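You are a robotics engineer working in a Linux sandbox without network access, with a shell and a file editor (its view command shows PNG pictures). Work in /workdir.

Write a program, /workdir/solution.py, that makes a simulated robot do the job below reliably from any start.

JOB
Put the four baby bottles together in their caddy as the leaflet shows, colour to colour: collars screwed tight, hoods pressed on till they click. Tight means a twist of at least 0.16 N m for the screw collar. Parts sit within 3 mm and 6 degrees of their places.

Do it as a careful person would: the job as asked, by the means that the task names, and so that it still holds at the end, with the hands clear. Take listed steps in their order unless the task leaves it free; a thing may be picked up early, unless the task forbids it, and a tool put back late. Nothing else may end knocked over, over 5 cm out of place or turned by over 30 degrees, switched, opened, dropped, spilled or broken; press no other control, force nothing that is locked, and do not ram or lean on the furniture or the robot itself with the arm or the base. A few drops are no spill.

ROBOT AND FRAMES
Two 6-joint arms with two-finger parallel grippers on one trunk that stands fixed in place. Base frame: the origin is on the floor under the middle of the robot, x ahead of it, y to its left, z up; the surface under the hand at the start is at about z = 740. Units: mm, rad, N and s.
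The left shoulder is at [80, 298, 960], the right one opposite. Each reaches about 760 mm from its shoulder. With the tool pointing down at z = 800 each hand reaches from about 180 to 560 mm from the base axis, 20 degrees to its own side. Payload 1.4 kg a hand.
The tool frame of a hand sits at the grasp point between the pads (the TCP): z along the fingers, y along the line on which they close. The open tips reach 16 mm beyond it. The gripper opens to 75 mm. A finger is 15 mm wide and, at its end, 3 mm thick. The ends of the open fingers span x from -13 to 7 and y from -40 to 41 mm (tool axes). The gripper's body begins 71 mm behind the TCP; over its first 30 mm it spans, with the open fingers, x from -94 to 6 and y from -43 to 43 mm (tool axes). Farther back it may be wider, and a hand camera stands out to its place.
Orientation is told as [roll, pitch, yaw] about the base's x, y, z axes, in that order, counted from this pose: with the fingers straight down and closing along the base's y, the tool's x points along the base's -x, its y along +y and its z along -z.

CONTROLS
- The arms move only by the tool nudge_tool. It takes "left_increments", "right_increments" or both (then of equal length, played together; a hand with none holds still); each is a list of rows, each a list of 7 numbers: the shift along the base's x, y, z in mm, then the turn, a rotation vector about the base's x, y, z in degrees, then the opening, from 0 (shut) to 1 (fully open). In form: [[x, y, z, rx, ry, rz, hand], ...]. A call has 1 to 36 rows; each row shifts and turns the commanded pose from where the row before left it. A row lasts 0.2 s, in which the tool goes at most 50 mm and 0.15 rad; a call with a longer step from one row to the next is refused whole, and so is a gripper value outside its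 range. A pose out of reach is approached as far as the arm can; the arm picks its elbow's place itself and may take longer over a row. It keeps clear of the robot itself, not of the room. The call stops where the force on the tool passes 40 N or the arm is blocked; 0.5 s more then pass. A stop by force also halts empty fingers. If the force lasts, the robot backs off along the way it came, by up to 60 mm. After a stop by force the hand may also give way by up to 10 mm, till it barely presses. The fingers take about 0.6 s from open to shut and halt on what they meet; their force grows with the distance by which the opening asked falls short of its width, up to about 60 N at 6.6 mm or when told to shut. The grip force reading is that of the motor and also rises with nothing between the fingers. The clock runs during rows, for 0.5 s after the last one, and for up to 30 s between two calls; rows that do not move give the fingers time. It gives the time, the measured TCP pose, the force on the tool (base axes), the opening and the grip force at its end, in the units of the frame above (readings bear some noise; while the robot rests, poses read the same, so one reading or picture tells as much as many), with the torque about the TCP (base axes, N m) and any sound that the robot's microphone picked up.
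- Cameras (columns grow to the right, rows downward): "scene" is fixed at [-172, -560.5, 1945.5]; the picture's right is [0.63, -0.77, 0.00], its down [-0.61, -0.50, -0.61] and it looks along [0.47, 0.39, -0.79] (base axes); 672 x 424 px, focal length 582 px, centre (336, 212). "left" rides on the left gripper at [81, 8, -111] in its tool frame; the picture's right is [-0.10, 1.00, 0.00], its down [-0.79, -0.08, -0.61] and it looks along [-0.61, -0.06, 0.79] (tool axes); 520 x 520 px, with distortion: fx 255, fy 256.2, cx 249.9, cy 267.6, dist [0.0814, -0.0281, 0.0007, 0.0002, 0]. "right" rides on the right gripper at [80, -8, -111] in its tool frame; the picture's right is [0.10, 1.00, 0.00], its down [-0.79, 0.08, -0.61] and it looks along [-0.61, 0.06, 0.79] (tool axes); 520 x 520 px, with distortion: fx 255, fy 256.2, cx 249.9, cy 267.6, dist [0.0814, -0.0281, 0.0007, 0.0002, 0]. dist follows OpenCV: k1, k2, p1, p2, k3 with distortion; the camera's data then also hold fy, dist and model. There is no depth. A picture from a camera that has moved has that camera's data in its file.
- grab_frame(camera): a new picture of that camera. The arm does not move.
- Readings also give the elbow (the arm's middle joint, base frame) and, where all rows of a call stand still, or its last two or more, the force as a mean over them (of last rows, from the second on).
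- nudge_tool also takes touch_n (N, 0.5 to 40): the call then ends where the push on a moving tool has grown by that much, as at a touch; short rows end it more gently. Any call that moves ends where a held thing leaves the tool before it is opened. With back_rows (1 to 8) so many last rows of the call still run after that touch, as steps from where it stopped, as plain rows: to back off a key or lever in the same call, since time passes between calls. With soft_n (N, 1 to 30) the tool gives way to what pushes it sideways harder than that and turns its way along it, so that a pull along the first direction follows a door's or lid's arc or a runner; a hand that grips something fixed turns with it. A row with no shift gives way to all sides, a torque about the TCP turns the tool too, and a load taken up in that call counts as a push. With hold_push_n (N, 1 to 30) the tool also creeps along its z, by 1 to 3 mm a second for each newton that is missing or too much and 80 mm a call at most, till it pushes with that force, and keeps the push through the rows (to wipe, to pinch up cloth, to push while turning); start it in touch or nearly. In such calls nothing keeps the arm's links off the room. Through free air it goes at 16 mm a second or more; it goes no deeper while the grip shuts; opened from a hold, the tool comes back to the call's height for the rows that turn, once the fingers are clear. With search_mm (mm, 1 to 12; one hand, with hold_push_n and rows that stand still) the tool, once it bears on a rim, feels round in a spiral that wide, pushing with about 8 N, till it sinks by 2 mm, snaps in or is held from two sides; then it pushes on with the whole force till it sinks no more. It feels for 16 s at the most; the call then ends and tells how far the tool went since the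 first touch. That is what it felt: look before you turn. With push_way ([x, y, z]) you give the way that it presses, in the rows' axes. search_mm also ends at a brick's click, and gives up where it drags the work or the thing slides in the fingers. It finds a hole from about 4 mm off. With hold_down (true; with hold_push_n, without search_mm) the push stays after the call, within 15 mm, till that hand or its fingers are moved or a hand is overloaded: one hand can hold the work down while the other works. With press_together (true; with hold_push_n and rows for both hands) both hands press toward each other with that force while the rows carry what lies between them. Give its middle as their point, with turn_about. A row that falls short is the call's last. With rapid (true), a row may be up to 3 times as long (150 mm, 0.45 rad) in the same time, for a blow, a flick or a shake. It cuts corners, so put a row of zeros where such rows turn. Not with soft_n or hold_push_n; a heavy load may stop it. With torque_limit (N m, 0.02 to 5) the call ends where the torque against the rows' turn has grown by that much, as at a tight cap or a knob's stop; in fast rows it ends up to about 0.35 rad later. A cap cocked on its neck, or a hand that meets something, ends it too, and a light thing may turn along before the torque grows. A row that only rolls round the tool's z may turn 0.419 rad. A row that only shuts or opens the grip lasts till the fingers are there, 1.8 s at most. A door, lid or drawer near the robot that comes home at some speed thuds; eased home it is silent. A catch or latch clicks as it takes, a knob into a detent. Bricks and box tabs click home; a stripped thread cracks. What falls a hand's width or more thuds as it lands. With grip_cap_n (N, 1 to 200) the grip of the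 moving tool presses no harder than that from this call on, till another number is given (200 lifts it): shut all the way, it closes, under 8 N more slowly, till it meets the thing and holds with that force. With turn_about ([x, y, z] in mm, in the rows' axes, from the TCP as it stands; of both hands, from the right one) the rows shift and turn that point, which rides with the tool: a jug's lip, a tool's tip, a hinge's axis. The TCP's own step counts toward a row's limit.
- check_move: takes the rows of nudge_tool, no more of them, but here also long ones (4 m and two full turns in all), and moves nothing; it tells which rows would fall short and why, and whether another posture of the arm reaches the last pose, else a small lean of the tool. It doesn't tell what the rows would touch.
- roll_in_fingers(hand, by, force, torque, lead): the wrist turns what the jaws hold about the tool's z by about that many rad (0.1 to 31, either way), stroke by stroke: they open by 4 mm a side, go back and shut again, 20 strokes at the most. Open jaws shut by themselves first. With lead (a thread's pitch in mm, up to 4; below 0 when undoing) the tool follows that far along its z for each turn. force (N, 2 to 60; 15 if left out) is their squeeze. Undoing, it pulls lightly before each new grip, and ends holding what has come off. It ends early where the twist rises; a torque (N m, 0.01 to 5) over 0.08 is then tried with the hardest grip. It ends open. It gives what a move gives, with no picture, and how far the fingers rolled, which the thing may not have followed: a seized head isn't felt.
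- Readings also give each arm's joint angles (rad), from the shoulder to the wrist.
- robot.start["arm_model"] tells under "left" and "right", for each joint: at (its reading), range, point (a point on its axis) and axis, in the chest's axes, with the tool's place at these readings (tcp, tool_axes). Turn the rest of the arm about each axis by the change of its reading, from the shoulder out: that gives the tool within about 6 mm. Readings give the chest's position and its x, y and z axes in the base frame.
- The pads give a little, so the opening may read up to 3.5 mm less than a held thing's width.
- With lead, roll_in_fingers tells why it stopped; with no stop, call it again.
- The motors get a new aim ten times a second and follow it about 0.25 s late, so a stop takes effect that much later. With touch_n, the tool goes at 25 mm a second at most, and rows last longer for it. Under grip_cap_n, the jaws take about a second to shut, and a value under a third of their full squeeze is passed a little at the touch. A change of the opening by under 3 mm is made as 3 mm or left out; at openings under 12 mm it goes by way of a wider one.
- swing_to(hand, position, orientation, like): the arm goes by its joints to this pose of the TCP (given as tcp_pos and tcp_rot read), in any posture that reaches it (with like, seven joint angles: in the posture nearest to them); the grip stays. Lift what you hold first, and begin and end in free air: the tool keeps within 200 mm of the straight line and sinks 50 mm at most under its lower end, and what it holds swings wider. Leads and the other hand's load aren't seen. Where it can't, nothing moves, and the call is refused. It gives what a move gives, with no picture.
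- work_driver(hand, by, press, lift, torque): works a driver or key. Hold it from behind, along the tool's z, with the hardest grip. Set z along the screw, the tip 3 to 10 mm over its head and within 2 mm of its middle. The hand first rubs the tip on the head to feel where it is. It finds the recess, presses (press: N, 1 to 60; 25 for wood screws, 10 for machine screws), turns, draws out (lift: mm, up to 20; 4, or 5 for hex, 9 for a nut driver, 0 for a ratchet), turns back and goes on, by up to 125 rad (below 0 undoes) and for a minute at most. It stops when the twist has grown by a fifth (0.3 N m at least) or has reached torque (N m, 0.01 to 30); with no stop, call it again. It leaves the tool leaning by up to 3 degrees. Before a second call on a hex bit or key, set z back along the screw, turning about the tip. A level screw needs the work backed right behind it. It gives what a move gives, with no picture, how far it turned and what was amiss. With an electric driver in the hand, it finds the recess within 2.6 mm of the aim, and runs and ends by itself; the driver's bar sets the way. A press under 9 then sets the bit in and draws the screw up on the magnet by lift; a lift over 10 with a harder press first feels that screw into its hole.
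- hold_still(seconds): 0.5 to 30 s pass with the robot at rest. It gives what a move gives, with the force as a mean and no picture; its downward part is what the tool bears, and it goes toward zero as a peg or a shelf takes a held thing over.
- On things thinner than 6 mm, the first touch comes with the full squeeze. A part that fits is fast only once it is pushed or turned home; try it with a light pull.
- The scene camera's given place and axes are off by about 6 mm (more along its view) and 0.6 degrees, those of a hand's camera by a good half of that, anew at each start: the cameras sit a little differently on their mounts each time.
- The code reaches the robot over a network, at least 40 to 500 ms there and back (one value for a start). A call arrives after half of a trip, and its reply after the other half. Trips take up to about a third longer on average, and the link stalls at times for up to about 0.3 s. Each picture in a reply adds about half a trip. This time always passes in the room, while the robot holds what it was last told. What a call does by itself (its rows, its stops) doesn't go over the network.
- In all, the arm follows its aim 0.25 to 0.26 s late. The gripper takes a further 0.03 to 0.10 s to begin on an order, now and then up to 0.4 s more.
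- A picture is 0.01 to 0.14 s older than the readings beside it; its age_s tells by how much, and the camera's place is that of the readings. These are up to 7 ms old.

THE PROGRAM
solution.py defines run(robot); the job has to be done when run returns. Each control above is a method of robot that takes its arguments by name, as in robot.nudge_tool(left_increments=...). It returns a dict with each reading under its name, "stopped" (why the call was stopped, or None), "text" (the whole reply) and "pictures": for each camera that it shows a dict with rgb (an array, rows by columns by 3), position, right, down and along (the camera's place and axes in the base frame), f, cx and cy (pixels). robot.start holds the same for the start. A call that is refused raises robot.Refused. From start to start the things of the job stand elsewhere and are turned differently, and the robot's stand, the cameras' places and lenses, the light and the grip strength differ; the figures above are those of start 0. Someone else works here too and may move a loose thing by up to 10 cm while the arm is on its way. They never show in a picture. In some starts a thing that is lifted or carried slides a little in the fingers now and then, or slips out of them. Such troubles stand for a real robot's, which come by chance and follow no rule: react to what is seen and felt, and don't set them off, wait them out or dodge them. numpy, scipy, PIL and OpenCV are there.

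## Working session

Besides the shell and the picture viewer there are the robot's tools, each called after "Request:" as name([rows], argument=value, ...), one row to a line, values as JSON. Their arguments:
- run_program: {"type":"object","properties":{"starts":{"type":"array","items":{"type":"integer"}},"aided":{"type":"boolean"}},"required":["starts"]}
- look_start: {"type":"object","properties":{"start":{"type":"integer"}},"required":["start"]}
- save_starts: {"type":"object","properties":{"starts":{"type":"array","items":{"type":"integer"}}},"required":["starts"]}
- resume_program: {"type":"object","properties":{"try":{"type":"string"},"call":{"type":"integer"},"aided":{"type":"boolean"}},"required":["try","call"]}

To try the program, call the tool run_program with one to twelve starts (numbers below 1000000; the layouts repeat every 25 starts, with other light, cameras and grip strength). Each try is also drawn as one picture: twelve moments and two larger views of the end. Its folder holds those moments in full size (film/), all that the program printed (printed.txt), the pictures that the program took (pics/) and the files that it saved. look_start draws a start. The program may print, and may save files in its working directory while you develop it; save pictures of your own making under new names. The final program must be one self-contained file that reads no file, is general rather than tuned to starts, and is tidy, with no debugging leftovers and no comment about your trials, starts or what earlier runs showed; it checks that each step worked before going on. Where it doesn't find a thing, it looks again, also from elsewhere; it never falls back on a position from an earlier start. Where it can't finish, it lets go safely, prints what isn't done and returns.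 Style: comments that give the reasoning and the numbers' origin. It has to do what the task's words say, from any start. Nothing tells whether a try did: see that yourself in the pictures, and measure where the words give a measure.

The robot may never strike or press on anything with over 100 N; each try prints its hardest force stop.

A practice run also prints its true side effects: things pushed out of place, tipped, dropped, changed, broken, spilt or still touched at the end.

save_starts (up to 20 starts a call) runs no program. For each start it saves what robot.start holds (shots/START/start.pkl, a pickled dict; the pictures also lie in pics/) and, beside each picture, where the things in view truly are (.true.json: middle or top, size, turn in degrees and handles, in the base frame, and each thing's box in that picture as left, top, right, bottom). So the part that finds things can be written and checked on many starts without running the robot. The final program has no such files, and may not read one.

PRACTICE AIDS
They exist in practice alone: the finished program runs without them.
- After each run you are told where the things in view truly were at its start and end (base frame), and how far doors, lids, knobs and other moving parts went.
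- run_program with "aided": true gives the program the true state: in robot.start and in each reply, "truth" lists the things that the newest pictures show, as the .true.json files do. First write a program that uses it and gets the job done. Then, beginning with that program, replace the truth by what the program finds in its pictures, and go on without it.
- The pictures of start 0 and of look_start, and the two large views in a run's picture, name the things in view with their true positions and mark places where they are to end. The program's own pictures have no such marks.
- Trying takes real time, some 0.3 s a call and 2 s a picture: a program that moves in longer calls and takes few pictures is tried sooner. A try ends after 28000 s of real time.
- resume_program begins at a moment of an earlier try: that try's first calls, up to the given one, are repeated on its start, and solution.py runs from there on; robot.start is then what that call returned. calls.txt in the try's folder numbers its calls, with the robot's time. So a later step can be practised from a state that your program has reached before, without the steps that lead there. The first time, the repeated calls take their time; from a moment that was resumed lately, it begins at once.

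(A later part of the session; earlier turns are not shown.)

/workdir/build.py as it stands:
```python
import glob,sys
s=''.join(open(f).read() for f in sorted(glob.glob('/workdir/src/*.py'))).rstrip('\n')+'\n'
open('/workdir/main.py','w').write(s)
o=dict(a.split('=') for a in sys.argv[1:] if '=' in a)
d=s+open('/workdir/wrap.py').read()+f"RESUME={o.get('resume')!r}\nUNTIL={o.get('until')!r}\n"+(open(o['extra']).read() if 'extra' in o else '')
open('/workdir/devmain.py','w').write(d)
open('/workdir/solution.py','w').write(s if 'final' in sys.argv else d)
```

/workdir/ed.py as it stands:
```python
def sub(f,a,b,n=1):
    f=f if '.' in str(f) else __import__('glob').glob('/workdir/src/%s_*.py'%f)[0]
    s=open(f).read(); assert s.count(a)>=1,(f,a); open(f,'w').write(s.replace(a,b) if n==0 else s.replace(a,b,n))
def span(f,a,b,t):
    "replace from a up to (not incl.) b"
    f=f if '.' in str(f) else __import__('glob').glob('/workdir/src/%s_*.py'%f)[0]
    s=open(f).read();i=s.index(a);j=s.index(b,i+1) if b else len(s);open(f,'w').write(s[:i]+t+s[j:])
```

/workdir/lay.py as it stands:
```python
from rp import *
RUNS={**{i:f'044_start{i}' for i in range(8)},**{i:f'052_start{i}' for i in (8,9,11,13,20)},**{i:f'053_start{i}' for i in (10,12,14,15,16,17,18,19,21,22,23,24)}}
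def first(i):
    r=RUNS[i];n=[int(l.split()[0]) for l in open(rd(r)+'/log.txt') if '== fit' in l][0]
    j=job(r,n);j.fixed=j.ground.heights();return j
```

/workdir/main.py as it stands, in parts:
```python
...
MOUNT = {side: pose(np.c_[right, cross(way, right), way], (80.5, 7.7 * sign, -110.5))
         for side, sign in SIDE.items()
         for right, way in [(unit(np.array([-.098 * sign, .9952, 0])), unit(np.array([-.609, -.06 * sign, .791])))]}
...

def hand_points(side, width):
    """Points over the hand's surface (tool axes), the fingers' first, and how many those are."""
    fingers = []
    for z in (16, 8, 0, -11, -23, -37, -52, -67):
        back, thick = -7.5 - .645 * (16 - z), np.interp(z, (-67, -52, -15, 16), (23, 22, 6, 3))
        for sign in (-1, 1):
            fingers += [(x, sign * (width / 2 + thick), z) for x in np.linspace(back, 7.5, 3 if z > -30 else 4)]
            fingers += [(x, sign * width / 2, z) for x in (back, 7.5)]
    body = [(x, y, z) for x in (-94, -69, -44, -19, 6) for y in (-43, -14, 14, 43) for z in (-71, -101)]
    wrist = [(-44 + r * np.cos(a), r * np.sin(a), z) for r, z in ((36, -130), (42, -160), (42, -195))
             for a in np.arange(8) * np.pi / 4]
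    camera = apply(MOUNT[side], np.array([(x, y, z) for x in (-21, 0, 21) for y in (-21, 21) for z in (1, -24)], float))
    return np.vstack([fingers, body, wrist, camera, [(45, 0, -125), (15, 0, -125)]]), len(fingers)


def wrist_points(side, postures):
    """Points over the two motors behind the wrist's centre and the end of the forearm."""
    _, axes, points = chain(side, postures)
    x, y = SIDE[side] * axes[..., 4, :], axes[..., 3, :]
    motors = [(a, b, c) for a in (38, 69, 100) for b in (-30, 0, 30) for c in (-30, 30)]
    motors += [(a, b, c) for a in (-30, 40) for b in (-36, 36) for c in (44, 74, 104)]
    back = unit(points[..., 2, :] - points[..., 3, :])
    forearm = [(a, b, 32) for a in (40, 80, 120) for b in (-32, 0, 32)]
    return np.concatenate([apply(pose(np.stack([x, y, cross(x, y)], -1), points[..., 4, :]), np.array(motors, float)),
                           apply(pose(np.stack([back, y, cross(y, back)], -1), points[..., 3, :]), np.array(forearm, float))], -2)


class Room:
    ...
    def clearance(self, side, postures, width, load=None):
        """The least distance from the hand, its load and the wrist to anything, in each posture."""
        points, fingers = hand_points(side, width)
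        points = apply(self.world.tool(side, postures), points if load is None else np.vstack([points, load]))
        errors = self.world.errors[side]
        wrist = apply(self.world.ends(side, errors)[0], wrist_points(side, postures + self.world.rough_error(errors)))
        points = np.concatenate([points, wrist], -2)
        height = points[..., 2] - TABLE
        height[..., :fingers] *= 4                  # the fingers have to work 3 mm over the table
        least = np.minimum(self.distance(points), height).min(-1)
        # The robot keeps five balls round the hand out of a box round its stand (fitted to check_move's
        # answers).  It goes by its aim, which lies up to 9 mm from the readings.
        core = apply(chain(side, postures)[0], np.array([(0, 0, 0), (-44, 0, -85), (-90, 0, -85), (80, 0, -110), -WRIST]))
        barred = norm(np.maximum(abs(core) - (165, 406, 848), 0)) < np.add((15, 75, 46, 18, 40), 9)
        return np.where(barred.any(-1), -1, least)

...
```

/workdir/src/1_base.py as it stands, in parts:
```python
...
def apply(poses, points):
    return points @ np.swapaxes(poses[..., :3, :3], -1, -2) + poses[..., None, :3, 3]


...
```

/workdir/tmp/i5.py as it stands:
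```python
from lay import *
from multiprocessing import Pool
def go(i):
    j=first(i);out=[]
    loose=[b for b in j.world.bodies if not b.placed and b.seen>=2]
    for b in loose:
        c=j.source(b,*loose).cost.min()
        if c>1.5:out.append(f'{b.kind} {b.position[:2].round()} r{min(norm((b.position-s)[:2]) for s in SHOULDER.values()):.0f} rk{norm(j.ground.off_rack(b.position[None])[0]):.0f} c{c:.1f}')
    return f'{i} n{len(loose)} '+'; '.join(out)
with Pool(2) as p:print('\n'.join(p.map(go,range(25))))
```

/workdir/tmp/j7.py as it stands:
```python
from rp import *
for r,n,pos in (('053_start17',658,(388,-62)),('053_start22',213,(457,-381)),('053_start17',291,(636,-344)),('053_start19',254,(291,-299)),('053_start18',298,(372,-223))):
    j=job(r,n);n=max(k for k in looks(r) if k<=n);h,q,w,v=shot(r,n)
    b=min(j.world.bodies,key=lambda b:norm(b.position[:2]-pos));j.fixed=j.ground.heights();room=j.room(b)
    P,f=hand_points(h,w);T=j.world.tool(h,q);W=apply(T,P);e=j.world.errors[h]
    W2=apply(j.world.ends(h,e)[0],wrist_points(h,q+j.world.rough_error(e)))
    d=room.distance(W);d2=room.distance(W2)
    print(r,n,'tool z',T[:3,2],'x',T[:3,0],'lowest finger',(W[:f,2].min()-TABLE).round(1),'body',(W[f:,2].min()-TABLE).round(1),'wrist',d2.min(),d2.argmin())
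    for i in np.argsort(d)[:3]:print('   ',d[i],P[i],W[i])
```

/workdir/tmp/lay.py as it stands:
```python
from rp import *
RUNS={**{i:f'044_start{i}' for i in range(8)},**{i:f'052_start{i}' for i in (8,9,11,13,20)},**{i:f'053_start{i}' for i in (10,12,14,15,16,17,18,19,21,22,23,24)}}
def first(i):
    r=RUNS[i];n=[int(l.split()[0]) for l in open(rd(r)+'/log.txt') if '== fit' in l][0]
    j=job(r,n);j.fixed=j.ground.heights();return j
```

```bash
cd /workdir && cat src/6_plan.py
```

```text
# --------------------------------------------------------------------------- grips and plans

class Grip:
    """A way to take a part: the fingers close square to its axis, and may lean and spin about it.

    `height` is where the pads' lowest corner comes on the part.  `leans` (degrees) is the range of
    the angle between the fingers and the axis; above 0 the camera's side goes down.  Under -48 the
    finger's wide back would come lower than its tip.  `width` is the opening that the grip reads, give
    or take `slack`, and `soft` the width at rest of a part that gives in it.  Outside `span` the held
    part lies in the hand's shadow or mirrors the room.
    """

    def __init__(self, height, leans, opening, width, force, depth=8.0, fits=True, soft=None, span=WHOLE, slack=4.5, top=np.inf):
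        self.height, self.opening, self.width, self.force = height, opening, width, force
        self.fits, self.soft, self.span, self.slack = fits, soft, span, slack
        self.depth = depth                          # the axis crosses the pads so far past the TCP
        self.top = top                              # coming from the part's foot, the pads go no higher than this
        self.leans = np.radians(np.concatenate([np.arange(a, b + 1, 6) for a, b in zip(leans[::2], leans[1::2])]))

    def tools(self, position, axis, spins, skew=0.0):
        """The tool's poses for all leans (rows) and spins (columns), turned by `skew` about the vertical."""
        rotation = about(1, -self.leans) @ DOWN
        corner = (16 - self.depth) * abs(np.cos(self.leans)) + 7.5 * abs(np.sin(self.leans))
        level = np.minimum(self.height + corner, np.where(abs(self.leans) > 1.2, self.top - corner, np.inf))
        own = pose(rotation, level[:, None] * UP - self.depth * rotation[..., 2])
        tools = along(position, axis) @ pose(about(2, spins), np.zeros(3)) @ own[:, None]
        return pose(about(2, skew) @ tools[..., :3, :3],
                    tools[..., :3, 3] + self.depth * tools[..., :3, 2] @ (np.eye(3) - about(2, skew).T))


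# The further grips (the bottle's neck, the vent's tube, the teat's nipple, the hood higher up) serve only to fetch.
GRIPS = {"bottle": [Grip(55, (-48, 78), 75, 52.8, 25), Grip(87, (66, 84), 64, 42, 25, 10, fits=False)],
         "vent": [Grip(2.7, (-48, 84), 36, 23.4, 15), Grip(-28, (-132, -78), 21, 8.5, 15, 11, fits=False),
                  Grip(-46, (-126, -36, 84, 126), 22, 8.5, 15, 11, fits=False)],
         "teat": [Grip(4.5, (-48, 66), 52, 28, 7, soft=33.8, span=(-1, 16), slack=7),
                  Grip(26, (30, 72), 34, 9, 8, 10, fits=False, soft=12.0)],
         "collar": [Grip(3, (-48, 60), 72, 52.5, 25)],
         "hood": [Grip(5, (-48, 66), 72, 50.5, 15, soft=54.7, span=(-1, 36)),
                  Grip(24, (42, 66), 70, 48, 15, fits=False, soft=52.0, span=(-1, 36))]}
# A part that has tipped over is taken round its middle, from any side.
RIGHTING = {"bottle": [Grip(38, (-174, 180), 75, 52.8, 25, fits=False)],
            "teat": [Grip(2, (-174, 180), 60, 30, 7, fits=False, soft=38.0, slack=10)],
            "collar": [Grip(2.5, (-174, 180), 72, 52.5, 25, fits=False, top=14)],
            "hood": [Grip(8, (-174, 180), 72, 50, 15, fits=False, soft=54.0, slack=6)]}
# Where no hand gets square to a lying vent, its tube is taken askew: the fingers swing it round as they shut.
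SKEWS = np.radians([-10, 10, -20, 20, -30, 30, -42, 42])
SPINS = np.radians(np.arange(0, 360, 7.5))
STANDOFF = 60.0                                     # from here the fingers are clear of any part that they will take
RELAY = 3.0                                         # what it costs to set a part down on the way


def grips_for(body):
    return (RIGHTING if body.tipped else GRIPS)[body.kind]


class Choices:
    """All ways for one arm to take one grip at one place, with what each costs (inf: impossible).

    `shifts` are further places, relative to this one, that the hand has to get to with the part.
    """

    def __init__(self, world, room, side, grip, position, axis, shifts=(), spins=SPINS, skew=0.0):
        self.side, self.grip = side, grip
        self.opening = grip.opening + 20 * abs(skew)    # a pad is up to 20 mm wide
        self.tools = grip.tools(position, axis, spins, skew)
        self.q = world.joints(side, self.tools)
        self.cost = np.full(self.tools.shape[:2], np.inf)
        self.back = np.zeros(self.tools.shape[:2] + (3,))
        index = np.nonzero((margins(self.q) > 0).all(-1))
        if not len(index[0]) or skew and grip.fits:
            return
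        tools = self.tools[index]

        # What is already in the hand may lie a little off the plan, and there is no other grip to choose.
        least_elbow, least_rest, least_clear = (.17, .03, 1) if isinstance(grip, Load) else (.2, .05, 3)

        def strain(tools):
            """Near a joint's end the arm cannot correct its aim, and near things it must not err."""
            postures = world.joints(side, tools)
            left = margins(postures)
            elbow, rest = left[:, 2], np.delete(left, 2, 1).min(1)
            clear = room.clearance(side, np.nan_to_num(postures), self.opening)
            cost = (np.maximum(.6 - elbow, 0) / .3) ** 2 + (np.maximum(.35 - elbow, 0) / .06) ** 2
            cost += (np.maximum(.2 - rest, 0) / .15) ** 2 + (np.maximum(12 - clear, 0) / 5) ** 2
            return np.where((elbow > least_elbow) & (rest > least_rest) & (clear >= least_clear), cost, np.inf)

        cost = np.max([strain(shifted(tools, shift)) for shift in [np.zeros(3), *shifts]], 0)
        keep = np.isfinite(cost)
        index, tools, cost = tuple(i[keep] for i in index), tools[keep], cost[keep]
        # The hand comes and goes along its fingers, where the camera keeps the part in view, or else upright.
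        backs = np.array([unit(UP / 2 - tools[:, :3, 2]), UP + 0 * tools[:, :3, 2]]) * STANDOFF
        extra = np.array([np.maximum(strain(shifted(tools, back / 2)), strain(shifted(tools, back))) for back in backs])
        extra[1] += .8
        self.back[index] = backs[extra.argmin(0), np.arange(len(tools))]
        eyes = apply(shifted(tools, self.back[index] / 2), MOUNT[side][None, :3, 3])
        view = room.distance(eyes + np.linspace(.15, .75, 7)[:, None] * (position + 10 * UP - eyes)).min(1)
        self.cost[index] = (np.maximum(cost, extra.min(0)) + 1.2 * (view < 4) + .08 * self.q[index][:, 5] ** 2
                            + .5 * np.arccos(-tools[:, 2, 2].clip(-1, 1)) ** 2
                            + grip.fits * .4 * (grip.leans[index[0]] - .25) ** 2 + 3 * abs(skew))
        for tool in room.shunned:
            distance, angle = gap(tools, tool)
            self.cost[index] += 4 * (distance < 30) * np.maximum(1 - angle / .8, 0)

    def best(self, lean):
        """For a lean: the least cost, the tool's pose, and the shift that takes it clear of the part."""
        spin = self.cost[lean].argmin()
        return self.cost[lean, spin], self.tools[lean, spin], self.back[lean, spin]


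class Station:
    """A place where a part is, or could be put, with the cheapest way there for each arm, grip and lean."""

    def __init__(self, world, room, grips, position, axis, shifts, base=None, skew=0.0):
        self.world, self.room, self.grips = world, room, grips
        self.position, self.axis, self.shifts, self.skew = position, axis, shifts, skew
        self.base = base                            # the cup or bottle, if this is a seat

    def choices(self, side, grip):
        choices = Choices(self.world, self.room, side, grip, self.position, self.axis, self.shifts, skew=self.skew)
        if self.base:                               # leaning by more than 66 degrees, the camera is too low to see a seat
            choices.cost[(grip.leans > 1.2 + .1 * isinstance(grip, Load)) | (not grip.fits)] = np.inf
        return choices

    @cached_property
    def options(self):
        ways = [self.choices(side, grip) for side in SIDE for grip in self.grips]
        return [(choices, lean) for choices in ways for lean in range(len(choices.cost))]

    @cached_property
    def cost(self):
        return np.array([choices.cost[lean].min() for choices, lean in self.options])

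    def way(self, arm):
        """The best way here for the part in this arm's hand, as it lies there now."""
        return self.choices(arm.side, arm.load).best(0)


def cheapest(source, targets, stops):
    """The cost of the best way to one of the targets with up to two stops, and the station that it goes to first."""
    ends = np.array([target.cost for target in targets])
    totals = (source.cost + ends).min(1)
    if stops:
        costs = np.array([stop.cost for stop in stops])
        onward = (costs + ends.min(0)).min(1) + RELAY
        onward = np.minimum(onward, ((costs[:, None] + costs).min(2) + onward).min(1) + RELAY)
        totals = np.r_[totals, (costs + source.cost).min(1) + onward]
    return totals.min(), (targets + stops)[totals.argmin()]


def aimed(tool, inside, position, axis):
    """The pose nearest to `tool` in which a part, lying in the hand as `inside`, is at this place."""
    rotation = turn(swing(tool[:3, :3] @ inside[1], axis)) @ tool[:3, :3]
    return pose(rotation, position - rotation @ inside[0])


# How far a part may have pivoted between the pads, and slid along them, and still be held.
PIVOTS = np.radians(np.arange(-63, 64, 7))
SLIDES = np.array([(x, 0, z) for x in range(-20, 21, 2) for z in range(-20, 21, 2)], float)


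class Load:
    """A part in the hand, and how it lies there (tool axes).  To the planner it is a grip with a single lean."""

    def __init__(self, body, grip, tool):
        self.body, self.grip, self.opening, self.fits = body, grip, grip.opening, grip.fits
        self.pads = np.array([0, 0, grip.depth])
        position, axis = body.in_view(tool)
        square = turn(swing(axis, unit(axis * (1, 0, 1))))      # the fingers centre it and turn it square
        self.inside = self.anchor = (self.pads + square @ (position - self.pads)) * (1, 0, 1), square @ axis

    @property
    def leans(self):
        return np.arctan2(self.inside[1][:1], -self.inside[1][2:])

    def tools(self, position, axis, spins, skew):
        return (along(position, axis) @ pose(about(2, spins), np.zeros(3)) @ inverse(along(*self.inside)))[None]

    def in_view(self, mount, inside=None):
        position, axis = inside or self.inside
        return (position - mount[:3, 3]) @ mount[:3, :3], axis @ mount[:3, :3]

    def fitted(self, view, mount, others, start, looseness):
        """The sighting and the pose that it gives, if the part may have slid along the pads and pivoted between them."""
        (position, axis), into = start, both(mount[:3, :3].T)
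        lever = carried(position - self.pads)
        covariance = lever @ np.diag(np.square([looseness, .4, looseness, .015, .035 * looseness, .015])) @ lever.T
        guess = self.in_view(mount, start)
        sighting = sight(view, self.body.layers, *guess, others, into @ covariance @ into.T, 6, self.grip.span)
        if not sighting:
            return None, None
        sighting.blur(.2, .01)
        rows = sighting.rows @ into
        change = covariance @ rows.T @ np.linalg.solve(rows @ covariance @ rows.T + np.eye(5), sighting.misfit(*guess))
        return sighting, (position + change[:3], turn(change[3:]) @ axis)

    def guesses(self, view, mount, up):
        """Up to three poses whose outline parts the colour from the rest much better than the known one's does.

        A part slides down by its weight, or up when it meets something, but hardly sideways.
        """
        (position, axis), insides, contrasts = self.anchor, [], []
        for pivot in about(1, PIVOTS):
            insides.append((self.pads + pivot @ (position - self.pads), pivot @ axis))
            points, normals = solids_of(self.body.layers, *self.in_view(mount, insides[-1]), self.grip.span)[0].outline(3)
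            points = points + (SLIDES @ mount[:3, :3])[:, None]
            inner, outer = (view.coloured(self.body.colour, view.project(points + way * normals), np.nan) for way in (-1.5, 1.5))
            contrasts.append([np.nansum(inner - outer, 1), np.isfinite(inner - outer).sum(1) + 8])
        # Eight points more count for the known pose and against any other: a short outline proves nothing.
        sums, counts = np.swapaxes(contrasts, 0, 1)
        known = ((sums + 8) / counts)[len(PIVOTS) // 2, norm(SLIDES) < 2.5].max()
        fits = sums / counts - norm(SLIDES) / 300 - norm(cross(SLIDES, up)) / 40 - abs(PIVOTS[:, None]) / 10
        return [(insides[i][0] + SLIDES[fits[i].argmax()], insides[i][1])
                for i in np.argsort(-fits.max(1))[:3] if fits[i].max() > known]

    def check(self, view, mount, width, up, others):
        """Measure how the part lies in the hand (`up` is in tool axes).  False if it is not seen there."""
        plain = view.without([other for other in others if other.colour == self.body.colour])
        if self.grip.soft:                          # the pads give about 1.3 mm
            view, plain = (each.squeezed(mount, min(1, (width + 1.3) / self.grip.soft)) for each in (view, plain))
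        still, here = self.fitted(view, mount, others, self.anchor, 1)
        slides = [self.fitted(view, mount, others, start, 1.5) for start in self.guesses(plain, mount, up)]
        slides = [(slid.support * slid.count, there) for slid, there in slides
                  if slid and slid.count > 30 and slid.support > max(.7, still.support if still else 0)]
        if slides:
            self.inside = self.anchor = max(slides, key=lambda slide: slide[0])[1]
        elif still:
            self.inside = here
        return bool(slides or still)
```

```bash
cd /workdir && cat ed.py && ./py tmp/i5.py > tmp/before.txt; cat tmp/before.txt
```

```text
def sub(f,a,b,n=1):
    f=f if '.' in str(f) else __import__('glob').glob('/workdir/src/%s_*.py'%f)[0]
    s=open(f).read(); assert s.count(a)>=1,(f,a); open(f,'w').write(s.replace(a,b) if n==0 else s.replace(a,b,n))
def span(f,a,b,t):
    "replace from a up to (not incl.) b"
    f=f if '.' in str(f) else __import__('glob').glob('/workdir/src/%s_*.py'%f)[0]
    s=open(f).read();i=s.index(a);j=s.index(b,i+1) if b else len(s);open(f,'w').write(s[:i]+t+s[j:])
0 n20 
1 n20 
2 n22 teat [ 761. -363.] r703 rk167 c1.6
3 n20 
4 n20 vent [ 624. -321.] r564 rk38 c2.3
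5 n20 
6 n20 vent [ 343. -376.] r293 rk20 c3.2
7 n20 
8 n21 
9 n20 
10 n20 
11 n20 vent [ 513. -242.] r457 rk24 c3.4
12 n20 
13 n20 
14 n20 
15 n20 collar [ 762. -401.] r709 rk195 cinf
16 n20 vent [ 632. -496.] r605 rk62 c4.9
17 n20 vent [ 635. -345.] r576 rk48 c3.0; collar [ 740. -190.] r689 rk201 c2.8
18 n18 vent [ 663. -361.] r606 rk33 c4.6
19 n20 vent [ 615. -510.] r593 rk65 c5.7
20 n20 
21 n20 vent [ 648. -357.] r591 rk64 c8.4
22 n20 teat [ 695. -515.] r671 rk59 cinf
23 n19 
24 n20 
```

```bash
cd /workdir && cat src/7_bench.py
```

```text
# --------------------------------------------------------------------------- looking and fetching

def lookout(side, heading, reach, height, tilt, roll):
    """The posture for a hand so far from its shoulder, leant outward and rolled (degrees; arrays too)."""
    heading, tilt, roll = np.radians([SIDE[side] * heading, tilt, SIDE[side] * roll])
    facing = about(2, heading)
    place = SHOULDER[side] * (1, 1, 0) + facing[..., 0] * np.expand_dims(reach, -1) + UP * np.expand_dims(height, -1)
    return solve_chain(side, pose(facing @ about(1, -tilt) @ about(2, roll) @ DOWN, place))


# A near and a far arc of overlapping pictures cover all that an arm can reach.
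SWEEP = [(35, 230, 960, 0, 0), (-10, 230, 960, 0, 20), (-50, 300, 995, 0, 0), (-50, 420, 980, 10, -30),
         (-25, 490, 960, 20, 30), (-10, 360, 990, 5, -50), (10, 470, 960, 20, -20), (30, 420, 980, 10, 40)]
LOOKOUTS = np.reshape(np.meshgrid(np.arange(-60, 49, 18), (250, 330, 410, 490), 990, (0, 15, 30), np.arange(-90, 91, 45)), (5, -1))
LATTICE = np.stack(np.meshgrid(*(np.arange(a, b, 25) for a, b in WORK_AREA.T), TABLE + 15), -1).reshape(-1, 3)

# A part that catches on a rim is lifted and tried again: in the middle, then round it.
ASIDES = np.array([(0, 0, 0), (0, 0, 0), (2, 0, 0), (-2, 0, 0), (0, 2, 0), (0, -2, 0), *(2.6 * CORNERS)])
# Where someone may have put the caddy, seen from where it was: up to 10 cm away, and turned.
CADDY_MOVES = np.array([pose(about(2, angle), np.array([x, y, 0])) for angle in np.radians(np.arange(-45, 46, 3))
                        for x in range(-114, 115, 6) for y in range(-114, 115, 6) if np.hypot(x, y) < 120])


class Bench:
    """The table as the robot knows it, and how a part is found, taken and put down."""

    def __init__(self, robot):
        self.robot, self.world, self.ground = robot, Map(dict(MOUNT)), Ground()
        self.planned, self.shunned = None, []       # the tool's pose being worked towards; those that led to trouble
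        self.snapped = set()                        # the parts that were heard to snap home
        self.arms = {side: Arm(robot, side, self.world, self.snapped) for side in SIDE}
        self.fixed = np.full(CELLS, 110, np.uint8)  # till the table is known, a bottle may stand anywhere
        self.cups, self.lenses = self.world.cups, {}
        self.home = None                            # where the caddy stood before the robot moved it
        self.caddy_ready = False                    # whether it stands near enough to work on
        self.doubt = np.ones(len(LATTICE))          # how likely an unknown part is at each lattice point

    def caddy(self):
        return caddy_pose(np.array([self.cups[colour].position for colour in COLOURS]))

    def room(self, *without):
        bodies = [body for body in self.world.bodies if body not in without]
        return Room(self.world, self.fixed, bodies, self.caddy() if self.cups else None, self.shunned)

    def use(self, side):
        """The arm of this side, with the other one out of its way."""
        for arm in self.arms.values():
            if arm.side != side and not arm.parked:
                arm.park(self.room())
        return self.arms[side]

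    # ---- looking

    def picture(self, arm):
        reply = self.robot.grab_frame(camera=arm.side)
        arm.listen(reply)
        return View(reply["pictures"][arm.side])

    def look(self, arm, astray=None):
        view, mount, held = self.picture(arm), self.world.mounts[arm.side], []
        view.hide_fingers(mount, arm.width)
        view.in_rack = inverse(self.ground.rack) @ self.camera(arm)
        if arm.load:
            arm.load.check(view, mount, arm.width, arm.tool[2, :3], self.solids(arm.side, arm.q, view))
            held = solids_of(arm.load.body.layers, *arm.load.in_view(mount))
        was_lost = self.caddy_lost
        self.world.observe(arm.side, arm.q, view, held, astray)
        self.ground.carve(view, self.camera(arm), held + self.solids(arm.side, arm.q, view))
        if self.caddy_lost and not was_lost:
            raise Trouble("the caddy is not where it was")
        return view

    @property
    def caddy_lost(self):
        return self.world.caddy_missed >= 2

    def camera(self, arm):
        return self.world.camera(arm.side, arm.q)[0]

    def solids(self, side, q, view):
        return [solid for solids in self.world.ahead(view, self.world.camera(side, q)[0]).values() for solid in solids]

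    def sees(self, body):
        return body in self.world.bodies and body.last == self.world.looks

    def in_sight(self, side, postures, points, room):
        """How well the camera shows each point (columns) in each posture (rows): 0 for not, 1 from 300 mm."""
        view, cameras = self.lenses[side], self.world.tool(side, postures) @ self.world.mounts[side]
        own, eyes = apply(inverse(cameras), points), cameras[:, None, :3, 3]
        seen = view.shows(view.project(own)) & (own[..., 2] > 30) & (norm(own) < 480)
        for height in (35, 55, 75, 100):
            share = (TABLE + height - points[:, 2:]) / (eyes[..., 2:] - points[:, 2:])
            seen &= (room.heights[cells_of(points + share * (eyes - points))] < height) | (share[..., 0] < 0)
        return seen * np.minimum(300 / norm(own), 1.5)

    def survey(self):
        """Sweep both cameras over the table, and learn the cameras' mounts and the arms' errors."""
        shots, room = [], self.room()
        for side in SIDE:
            arm = self.use(side)
            for view in SWEEP:
                arm.travel(lookout(side, *view), room)
                shots.append((side, arm.q, self.picture(arm)))
            views = [view for _, _, view in shots[-len(SWEEP):]]
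            self.world.mounts[side], self.lenses[side] = find_mount(side, views, arm.width), views[0]
            for view in views:
                view.hide_fingers(self.world.mounts[side], arm.width)
        for _ in range(2):                          # the first pass only finds the arms' errors
            self.world.restart()
            for shot in shots:
                self.world.observe(*shot)
        for side, q, view in shots:
            self.ground.carve(view, self.world.camera(side, q)[0], self.solids(side, q, view))
        self.ground.outline_table()
        self.fixed, self.world.table = self.ground.heights(), widened(self.ground.table, -20)
        self.doubt *= self.ground.table[cells_of(LATTICE)]
        room = self.room()
        for side, q, _ in shots:
            self.doubt[self.in_sight(side, q[None], LATTICE, room)[0] > 0] *= .3

    def suspect(self, place):
        """A part is gone from here.  It is most likely near: others move things by 10 cm at the most."""
        near = np.exp(-(norm(LATTICE[:, :2] - place[:2]) / 110) ** 2)
        self.doubt = np.maximum(self.doubt, (.03 + near) * self.ground.table[cells_of(LATTICE)])

    def look_at(self, points, weights, visited, astray=None):
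        """Look at as much of these points as one picture shows, not from where it was tried.

        Gives the arm, its picture and which points that shows.
        """
        room, offers = self.room(), []
        for arm in [arm for arm in self.arms.values() if arm.load] or self.arms.values():
            postures = lookout(arm.side, *LOOKOUTS)
            postures = postures[(margins(postures) > (.1, .1, .3, .1, .1, .1)).all(1)]
            postures = postures[room.clearance(arm.side, postures, OPEN) >= 25]
            seen = self.in_sight(arm.side, postures, points, room)
            gain = seen @ weights / (3 + abs(postures - arm.q).max(1) + arm.parked)
            for q in [arm.q] + [q for side, q in visited if side == arm.side]:
                gain *= np.minimum(abs(postures - q).max(1) / .6, 1) ** 2
            offers.append((gain.max(), arm.side, postures[gain.argmax()], seen[gain.argmax()] > 0))
        _, side, posture, seen = max(offers, key=lambda offer: offer[0])
        arm = self.use(side)
        visited += [(side, arm.q), (side, posture)]
        if not arm.load:
            arm.opening = OPEN
        arm.travel(posture, room)
        return arm, self.look(arm, astray), seen

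    def search(self, found, astray=None, least=0, most=14):
        """Look from wherever most is still to be seen, till `found()` holds."""
        visited = []
        for count in range(most):
            if count >= least and found():
                return True
            unsure = [b.position + HEIGHT[b.kind] * UP for b in self.world.bodies if b.seen < 2]
            weights = np.r_[self.doubt, np.full(len(unsure), 20 * self.doubt.max())]
            _, _, seen = self.look_at(np.vstack([LATTICE, *unsure]), weights, visited, astray)
            self.doubt[seen[:len(LATTICE)]] *= .3
        return found()

    def inspect(self, place, astray=None):
        """Look at a place from two new sides."""
        visited = []
        for _ in range(2):
            self.look_at(place + 40 * CORNERS, np.ones(4), visited, astray)

    def find_caddy(self):
        """Find the caddy after a move: the place where its colours fit best is tried, till each cup was seen."""
        cups, visited, since = list(self.cups.values()), [], self.world.looks
        places = self.caddy() @ CADDY_MOVES
        stacks = self.stacks()
        for _ in range(8):
            points = apply(self.caddy(), np.array([(x, y, 60) for x in range(-200, 201, 50) for y in (-60, 0, 60)], float))
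            arm, view, _ = self.look_at(points, np.ones(len(points)), visited)
            if sum(map(self.sees, cups)) < 2:
                motions, fit = places @ inverse(self.caddy()), 0
                for cup in cups:
                    layers = [layer for layer in cup.layers if layer[1] == cup.colour]
                    points = np.vstack(list(rings_of(layers, cup.position, cup.axis, 5))[:len(layers)]).reshape(-1, 3)
                    pixels = view.project(apply(inverse(self.camera(arm)) @ motions, points))
                    fit += view.coloured(cup.colour, pixels, .3).mean(1)    # out of sight: neither for nor against
                self.world.move(stacks, motions[fit.argmax()], spread(6, 0, 0, .05))
                for body in [b for b in self.world.bodies if b not in stacks and self.beneath(b.position)]:
                    self.world.remove(body)         # it was a moved cup, taken for something else
                self.look(arm)
                since = self.world.looks - 1
            if all(cup.last > since for cup in cups):
                footprint(plate_of(self.caddy()), self.ground.plates)
                self.caddy_ready = False
                return
        raise Trouble("the caddy was not found again")

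    def loose(self, kind, colour=None):
        """The parts of a kind that are not yet in place and were seen twice, the latest first."""
        bodies = [b for b in self.world.bodies if b.kind == kind and colour in (None, b.colour) and b.seen >= 2
                  and (kind == "cup" or not b.placed)]
        return sorted(bodies, key=lambda body: -body.last)

    # ---- planning

    def beneath(self, position):
        """The cup at this place with all that is in it."""
        return [b for b in self.world.bodies if b.placed and norm((b.position - position)[:2]) < 25]

    def stacks(self):
        """All that moves with the caddy."""
        return [b for b in self.world.bodies if b.placed or self.beneath(b.position) and b.position[2] > TABLE + 4]

    def way_out(self, body):
        """The shifts that get a part free of what it lies in or under."""
        if self.beneath(body.position):
            return [SEATS[body.kind].rise * UP]
        if body.kind == "vent" and body.upright:    # it hangs in the rack, or leans on it
            return [45 * body.axis, 90 * body.axis]
        points, away = body.points(), unit(self.ground.off_rack(body.position[None])[0])
        out = next((out for out in range(0, 80, 5) if norm(self.ground.off_rack(points + out * away)).min() > 6), 0)
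        return [out * away + 4 * UP, out * away + 20 * UP] if out else [20 * UP]

    def source(self, body, *without):
        room = self.room(body, *self.beneath(body.position), *without)
        place = self.world, room, grips_for(body), body.position, body.axis, self.way_out(body)
        station = Station(*place)
        if body.kind == "vent" and not body.upright and station.cost.min() > 3:
            return min([station] + [Station(*place, skew=skew) for skew in SKEWS], key=lambda each: each.cost.min())
        return station

    def stops(self, body, barred=None, tilts=None, count=18):
        """Free places on the table where this part could be set down as it lies, or at these tilts; if tilted, in 8 ways."""
        room = self.room(body)
        free = distance_to((room.heights > 0) | widened(~self.ground.table, 25) | (False if barred is None else barred))
        places = [(x, y, TABLE) for x in range(250, 640, 15) for y in range(-570, 571, 15)]
        places = np.array([p for p in places if min(norm((p - s)[:2]) for s in SHOULDER.values()) < 580])
        # Room for the part and the fingers; the more and the nearer the middle, where both arms get, the better.
        room_left = free[cells_of(places)] - RADIUS[body.kind]
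        order = np.argsort(-np.minimum(room_left, 45) + abs(places[:, 1]) / 20 + abs(places[:, 0] - 360) / 20)
        chosen = []
        for place in places[order[room_left[order] > 14]]:
            if len(chosen) < count and all(norm(place - other) > 55 for other in chosen):
                chosen.append(place)
        stations = []
        lying = [TIPPED[body.kind][0]] + [180] * int(body.axis[2] < -.95) if body.tipped else [RESTS[body.kind][0][0]]
        for tilt in tilts or lying:
            for heading in np.arange(8 if tilt % 180 else 1) * np.pi / 4:
                axis = about(2, heading) @ about(1, np.radians(tilt)) @ UP
                points = body.points((np.zeros(3), axis))
                offset = -np.r_[points.mean(0)[:2], points[:, 2].min()]
                stations += [Station(self.world, room, grips_for(body), place + offset, axis, [20 * UP])
                             for place in chosen if free[cells_of(place + offset + points)].min() > 10]
        return stations

    # ---- taking and putting

    def approach(self, arm, body, tool, back):
        """Bring the fingers round a part, looking on the way, as someone may move it.  Gives the pose reached."""
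        inside, planned, glimpses = body.in_view(tool), body.position, 0
        self.planned, arm.handled = tool, (body.kind, body.colour)
        arm.travel(arm.joints([shifted(tool, back)])[0], self.room())
        arm.back = back
        # The last look is from 3 mm higher on the part, where a small error meets neither table nor flange.
        for shift in (None, .5 * back + 3 * body.axis, 3 * body.axis):
            if shift is not None:
                arm.settle(shifted(tool, shift), 2 + norm(shift) / 20, 2.5 + norm(shift) / 20)
            view = self.look(arm)
            # What is out of sight or on its thread is taken to be where it was seen last.
            glimpses += self.sees(body) or body.turned or body.exposed(view, self.camera(arm)) < .5
            if body not in self.world.bodies or norm(body.position - planned) > 15 or shift is not None and not glimpses:
                if not glimpses and not body.placed:
                    self.world.remove(body)
                self.suspect(planned)
                raise Trouble(f"the {body.colour} {body.kind} is not where it was")
            tool = aimed(tool, inside, body.position, body.axis)
        for _ in range(3):                          # a light part is easily nudged on the last millimetres
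            arm.settle(tool, step=4)
            self.look(arm)
            tool = aimed(tool, inside, body.position, body.axis)
            if arm.near(tool, 2, 2.5):
                return tool
        if gap(arm.tool, tool)[0] > 7:
            raise Trouble(f"the hand does not get to the {body.colour} {body.kind}")
        return tool

    def take(self, body, source, option):
        choices, lean = source.options[option]
        arm, grip = self.use(choices.side), choices.grip
        arm.opening = choices.opening
        self.approach(arm, body, *choices.best(lean)[1:])
        arm.shut(grip.force)
        if abs(arm.width - grip.width) > grip.slack:
            self.world.loosen(body, body.rest_spread(8))
            raise Trouble(f"the fingers closed to {arm.width:.0f} mm on the {body.colour} {body.kind}")
        arm.load, start = Load(body, grip, arm.tool), arm.tool
        self.world.remove(body)
        arm.back = source.shifts[-1]
        for shift in source.shifts:
            arm.line(shifted(start, shift), 6)
        arm.back = None
        self.look(arm)
        return arm

    def lower(self, arm, station, tool):
        """Bring the part in the hand down on a station.  False if it slid in the fingers on the way."""
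        load, base, anchor = arm.load, station.base, arm.load.anchor
        height, rise, near, release = SEATS[load.body.kind] if base else (0, 20, 6, -.5)

        def goal(over):                             # a seat is where the map has it now
            return aimed(tool, load.inside, (base.position + height * UP if base else station.position) + over * UP, station.axis)

        arm.travel(arm.joints([goal(rise + 6)])[0], self.room())
        self.look(arm)
        if load.anchor is not anchor:
            return False
        arm.settle(goal(rise), 2, 3)
        arm.back = rise * UP
        arm.settle(goal(near), 1.5, 3)
        for aside in ASIDES:
            for _ in range(4 if base else 0):
                self.look(arm)
                if load.anchor is not anchor:
                    return False
                if arm.near(shifted(goal(near), aside), .9, 1.7):
                    break
                arm.settle(shifted(goal(near), aside), .7, 1.4)
            if release == near:
                return True
            # No farther than the seat: pressed on it, a leaning hand gives way sideways.
            arm.line(shifted(arm.tool, (goal(release)[2, 3] - arm.tool[2, 3]) * UP), 3)
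            if not base or arm.tool[2, 3] - goal(0)[2, 3] < 3:
                return True
            arm.line(shifted(arm.tool, (goal(near)[2, 3] - arm.tool[2, 3]) * UP), 4)
        raise Trouble(f"the {load.body.colour} {load.body.kind} does not go down on its seat")

    def put(self, arm, station):
        """Set the part in the hand down at a station, planning for the way that it truly lies in the fingers."""
        load, base = arm.load, station.base
        kind, colour = load.body.kind, load.body.colour
        for _ in range(3):
            cost, tool, back = station.way(arm)
            if cost == np.inf:
                raise Trouble(f"the {colour} {kind} cannot be put there as it lies in the fingers")
            self.planned = tool
            if self.lower(arm, station, tool):
                break
            arm.leave()
        else:
            raise Trouble(f"the {colour} {kind} keeps sliding in the fingers")
        arm.relax()
        level = base.position[2] + SEATS[kind].height if base else station.position[2]
        body, arm.load = Body(kind, colour, np.r_[apply(arm.tool, load.inside[0][None])[0, :2], level], station.axis), None
        if kind != "vent" and not body.upright:     # it falls upright, or lies as only a tumbled part does
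            body.askew = station.axis[2] < np.cos(np.radians(TIPPED[kind][1] + 1))
            body.position, body.axis = (body.position, body.axis) if body.askew else (np.r_[body.position[:2], TABLE], UP)
        body.seen = 1
        self.world.add(body, spread(2, 2, .04) if base and kind != "bottle" else body.rest_spread(3))
        arm.open(load.grip.opening)
        arm.back = back
        arm.leave()
        self.look(arm, kind)
        if not self.sees(body):
            self.suspect(body.position)

    def put_anywhere(self, arm):
        """Set the part in the hand down on the table, as nearly as it rests as the hand can."""
        rest = RESTS[arm.load.body.kind][0][0]
        for tilt in sorted([rest, *range(12, 181, 24)], key=lambda tilt: abs(tilt - rest)):
            ways = [(stop.way(arm)[0], stop) for stop in self.stops(arm.load.body, tilts=[tilt])]
            cost, stop = min(ways, key=lambda way: way[0], default=(np.inf, None))
            if cost < np.inf:
                return self.put(arm, stop)
        raise Trouble("there is no place to set a part down")

    def carry(self, body, source, target):
        self.put(self.take(body, source, (source.cost + target.cost).argmin()), target)

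    def stand_up(self, body):
        """One move towards having a tipped part upright.  It may have to be turned round or laid on its side first."""
        source, targets, stops = self.source(body), [], self.stops(body, count=6)
        for tilt in np.linspace(0, TIPPED[body.kind][1], 4):
            targets += self.stops(body, tilts=[tilt], count=6)
            cost, first = cheapest(source, targets, stops)
            if cost < 3 * RELAY:
                break
        if cost == np.inf:
            self.inspect(body.position, body.kind)
            raise Trouble(f"there is no way to stand the {body.colour} {body.kind} up")
        self.carry(body, source, first)

    def set_aside(self, body, barred):
        source, stops = self.source(body), self.stops(body, barred)
        costs = [(source.cost + stop.cost).min() for stop in stops]
        if min(costs, default=np.inf) == np.inf:
            raise Trouble(f"the {body.colour} {body.kind} is in the way and cannot be moved")
        self.carry(body, source, stops[np.argmin(costs)])

    def recover(self):
        """After trouble: draw the hands back, and leave them empty."""
        for arm in self.arms.values():
            if arm.load and abs(arm.width - arm.load.grip.width) > arm.load.grip.slack + 2.5:
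                arm.load = None
                self.suspect(arm.tool[:3, 3])
            if not arm.load and not arm.opening:
                arm.relax()
                arm.open(arm.width + 14)
            arm.leave()
        if self.caddy_lost:
            before = self.caddy()
            try:
                self.find_caddy()
            finally:
                self.home = self.caddy() @ inverse(before) @ self.home
        for arm in self.arms.values():
            if arm.load:
                self.look(arm)
                self.put_anywhere(arm)
```

```bash
cd /workdir && cat > tmp/e.py <<'EOF'
from ed import *
span(4,'def hand_points(side, width):','def wrist_points','''def hand_points(side, width):
    """Points over the hand's surface (tool axes), the finger tips' first, and how many those are.

    The sizes are measured in the other hand's pictures.  A finger's back flares out to the body's width.
    """
    fingers = []
    for z in (16, 8, 0, -9, -18, -27, -35, -41, -46, -50, -60):
        back = np.interp(z, (-50, -41, -30, -10, 16), (-92, -60, -44, -24, -7.5))
        thick = np.interp(z, (-52, -15, 16), (22, 6, 3))
        for sign in (-1, 1):
            fingers += [(x, sign * (width / 2 + thick), z) for x in np.linspace(back, 7.5, 3 if z > -30 else 4)]
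            fingers += [(x, sign * width / 2, z) for x in (back, 7.5)]
    body = [(x, y, z) for x in (-94, -69, -44, -19, 6) for y in (-43, -14, 14, 43) for z in (-71, -101)]
    wrist = [(-44 + r * np.cos(a), r * np.sin(a), z) for r, z in ((36, -130), (42, -160), (42, -195))
             for a in np.arange(8) * np.pi / 4]
    camera = apply(MOUNT[side], np.array([(x, y, z) for x in (-18, 0, 18) for y in (-18, 18) for z in (1, -24)], float))
    points = np.vstack([fingers, body, wrist, camera, [(45, 0, -125), (15, 0, -125)]])
    return points, np.argmax(points[:, 2] < -30)


''')
sub(4,'''points, fingers = hand_points(side, width)''','''points, tips = hand_points(side, width)''')
sub(4,'''height[..., :fingers] *= 4                  # the fingers have''','''height[..., :tips] *= 4                     # the tips have''')
EOF
./py tmp/e.py && python3 build.py && ./py tmp/j7.py; ./py tmp/i5.py > tmp/after.txt; diff tmp/before.txt tmp/after.txt | grep '^>'
```

```text
053_start17 658 tool z [ 0.4  -0.1  -0.91] x [-0.88  0.24 -0.41] lowest finger 5.1 body 51.7 wrist 30.0 0
    0.0 [-92.    56.94 -50.  ] [461.82 -21.95 846.28]
    0.0 [-92.   57.8 -60. ] [458.09 -20.08 855.41]
    2.0 [-77.78  55.21 -46.  ] [450.42 -20.67 836.81]
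053_start22 213 tool z [ 0.22 -0.61 -0.76] x [ 0.18 -0.74  0.65] lowest finger 13.6 body 7.9 wrist 30.0 0
    0.0 [-92.    17.95 -50.  ] [ 408.58 -270.38  749.07]
    0.0 [-77.78  17.95 -46.  ] [ 412.08 -283.34  755.25]
    2.0 [-77.78  37.36 -46.  ] [ 393.5  -288.85  754.21]
053_start17 288 tool z [ 0.14 -0.66 -0.73] x [ 0.47 -0.61  0.64] lowest finger 4.4 body -5.5 wrist 30.0 0
    5.0 [  7.5   30.84 -41.  ] [ 592.29 -316.74  806.47]
    5.0 [  7.5   28.25 -35.  ] [ 595.42 -319.59  801.49]
    7.0 [-17.65  18.15   0.  ] [ 597.46 -323.18  757.41]
053_start19 253 tool z [ 0.19  0.27 -0.94] x [-0.67 -0.66 -0.33] lowest finger 36.3 body 83.7 wrist 30.0 0
    30.0 [-7.5 -7.2 16. ] [322.42 139.93 781.17]
    30.0 [ 0.  -7.2 16. ] [317.36 134.96 778.73]
    30.0 [ 7.5 -7.2 16. ] [312.3  129.99 776.28]
053_start18 293 tool z [ 0.09 -0.68 -0.73] x [-0.09 -0.74  0.67] lowest finger 12.9 body 2.1 wrist 26.0 13
    2.0 [-77.78  37.56 -46.  ] [ 338.08 -111.96  748.9 ]
    5.0 [-60.    35.39 -41.  ] [ 339.07 -128.44  757.46]
    7.0 [-92.    39.29 -50.  ] [337.29 -98.78 742.06]
> 16 n20 vent [ 632. -496.] r605 rk62 cinf
> 17 n20 vent [ 635. -345.] r576 rk48 cinf; collar [ 740. -190.] r689 rk201 c2.8
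> 21 n20 vent [ 648. -357.] r591 rk64 c4.5
```

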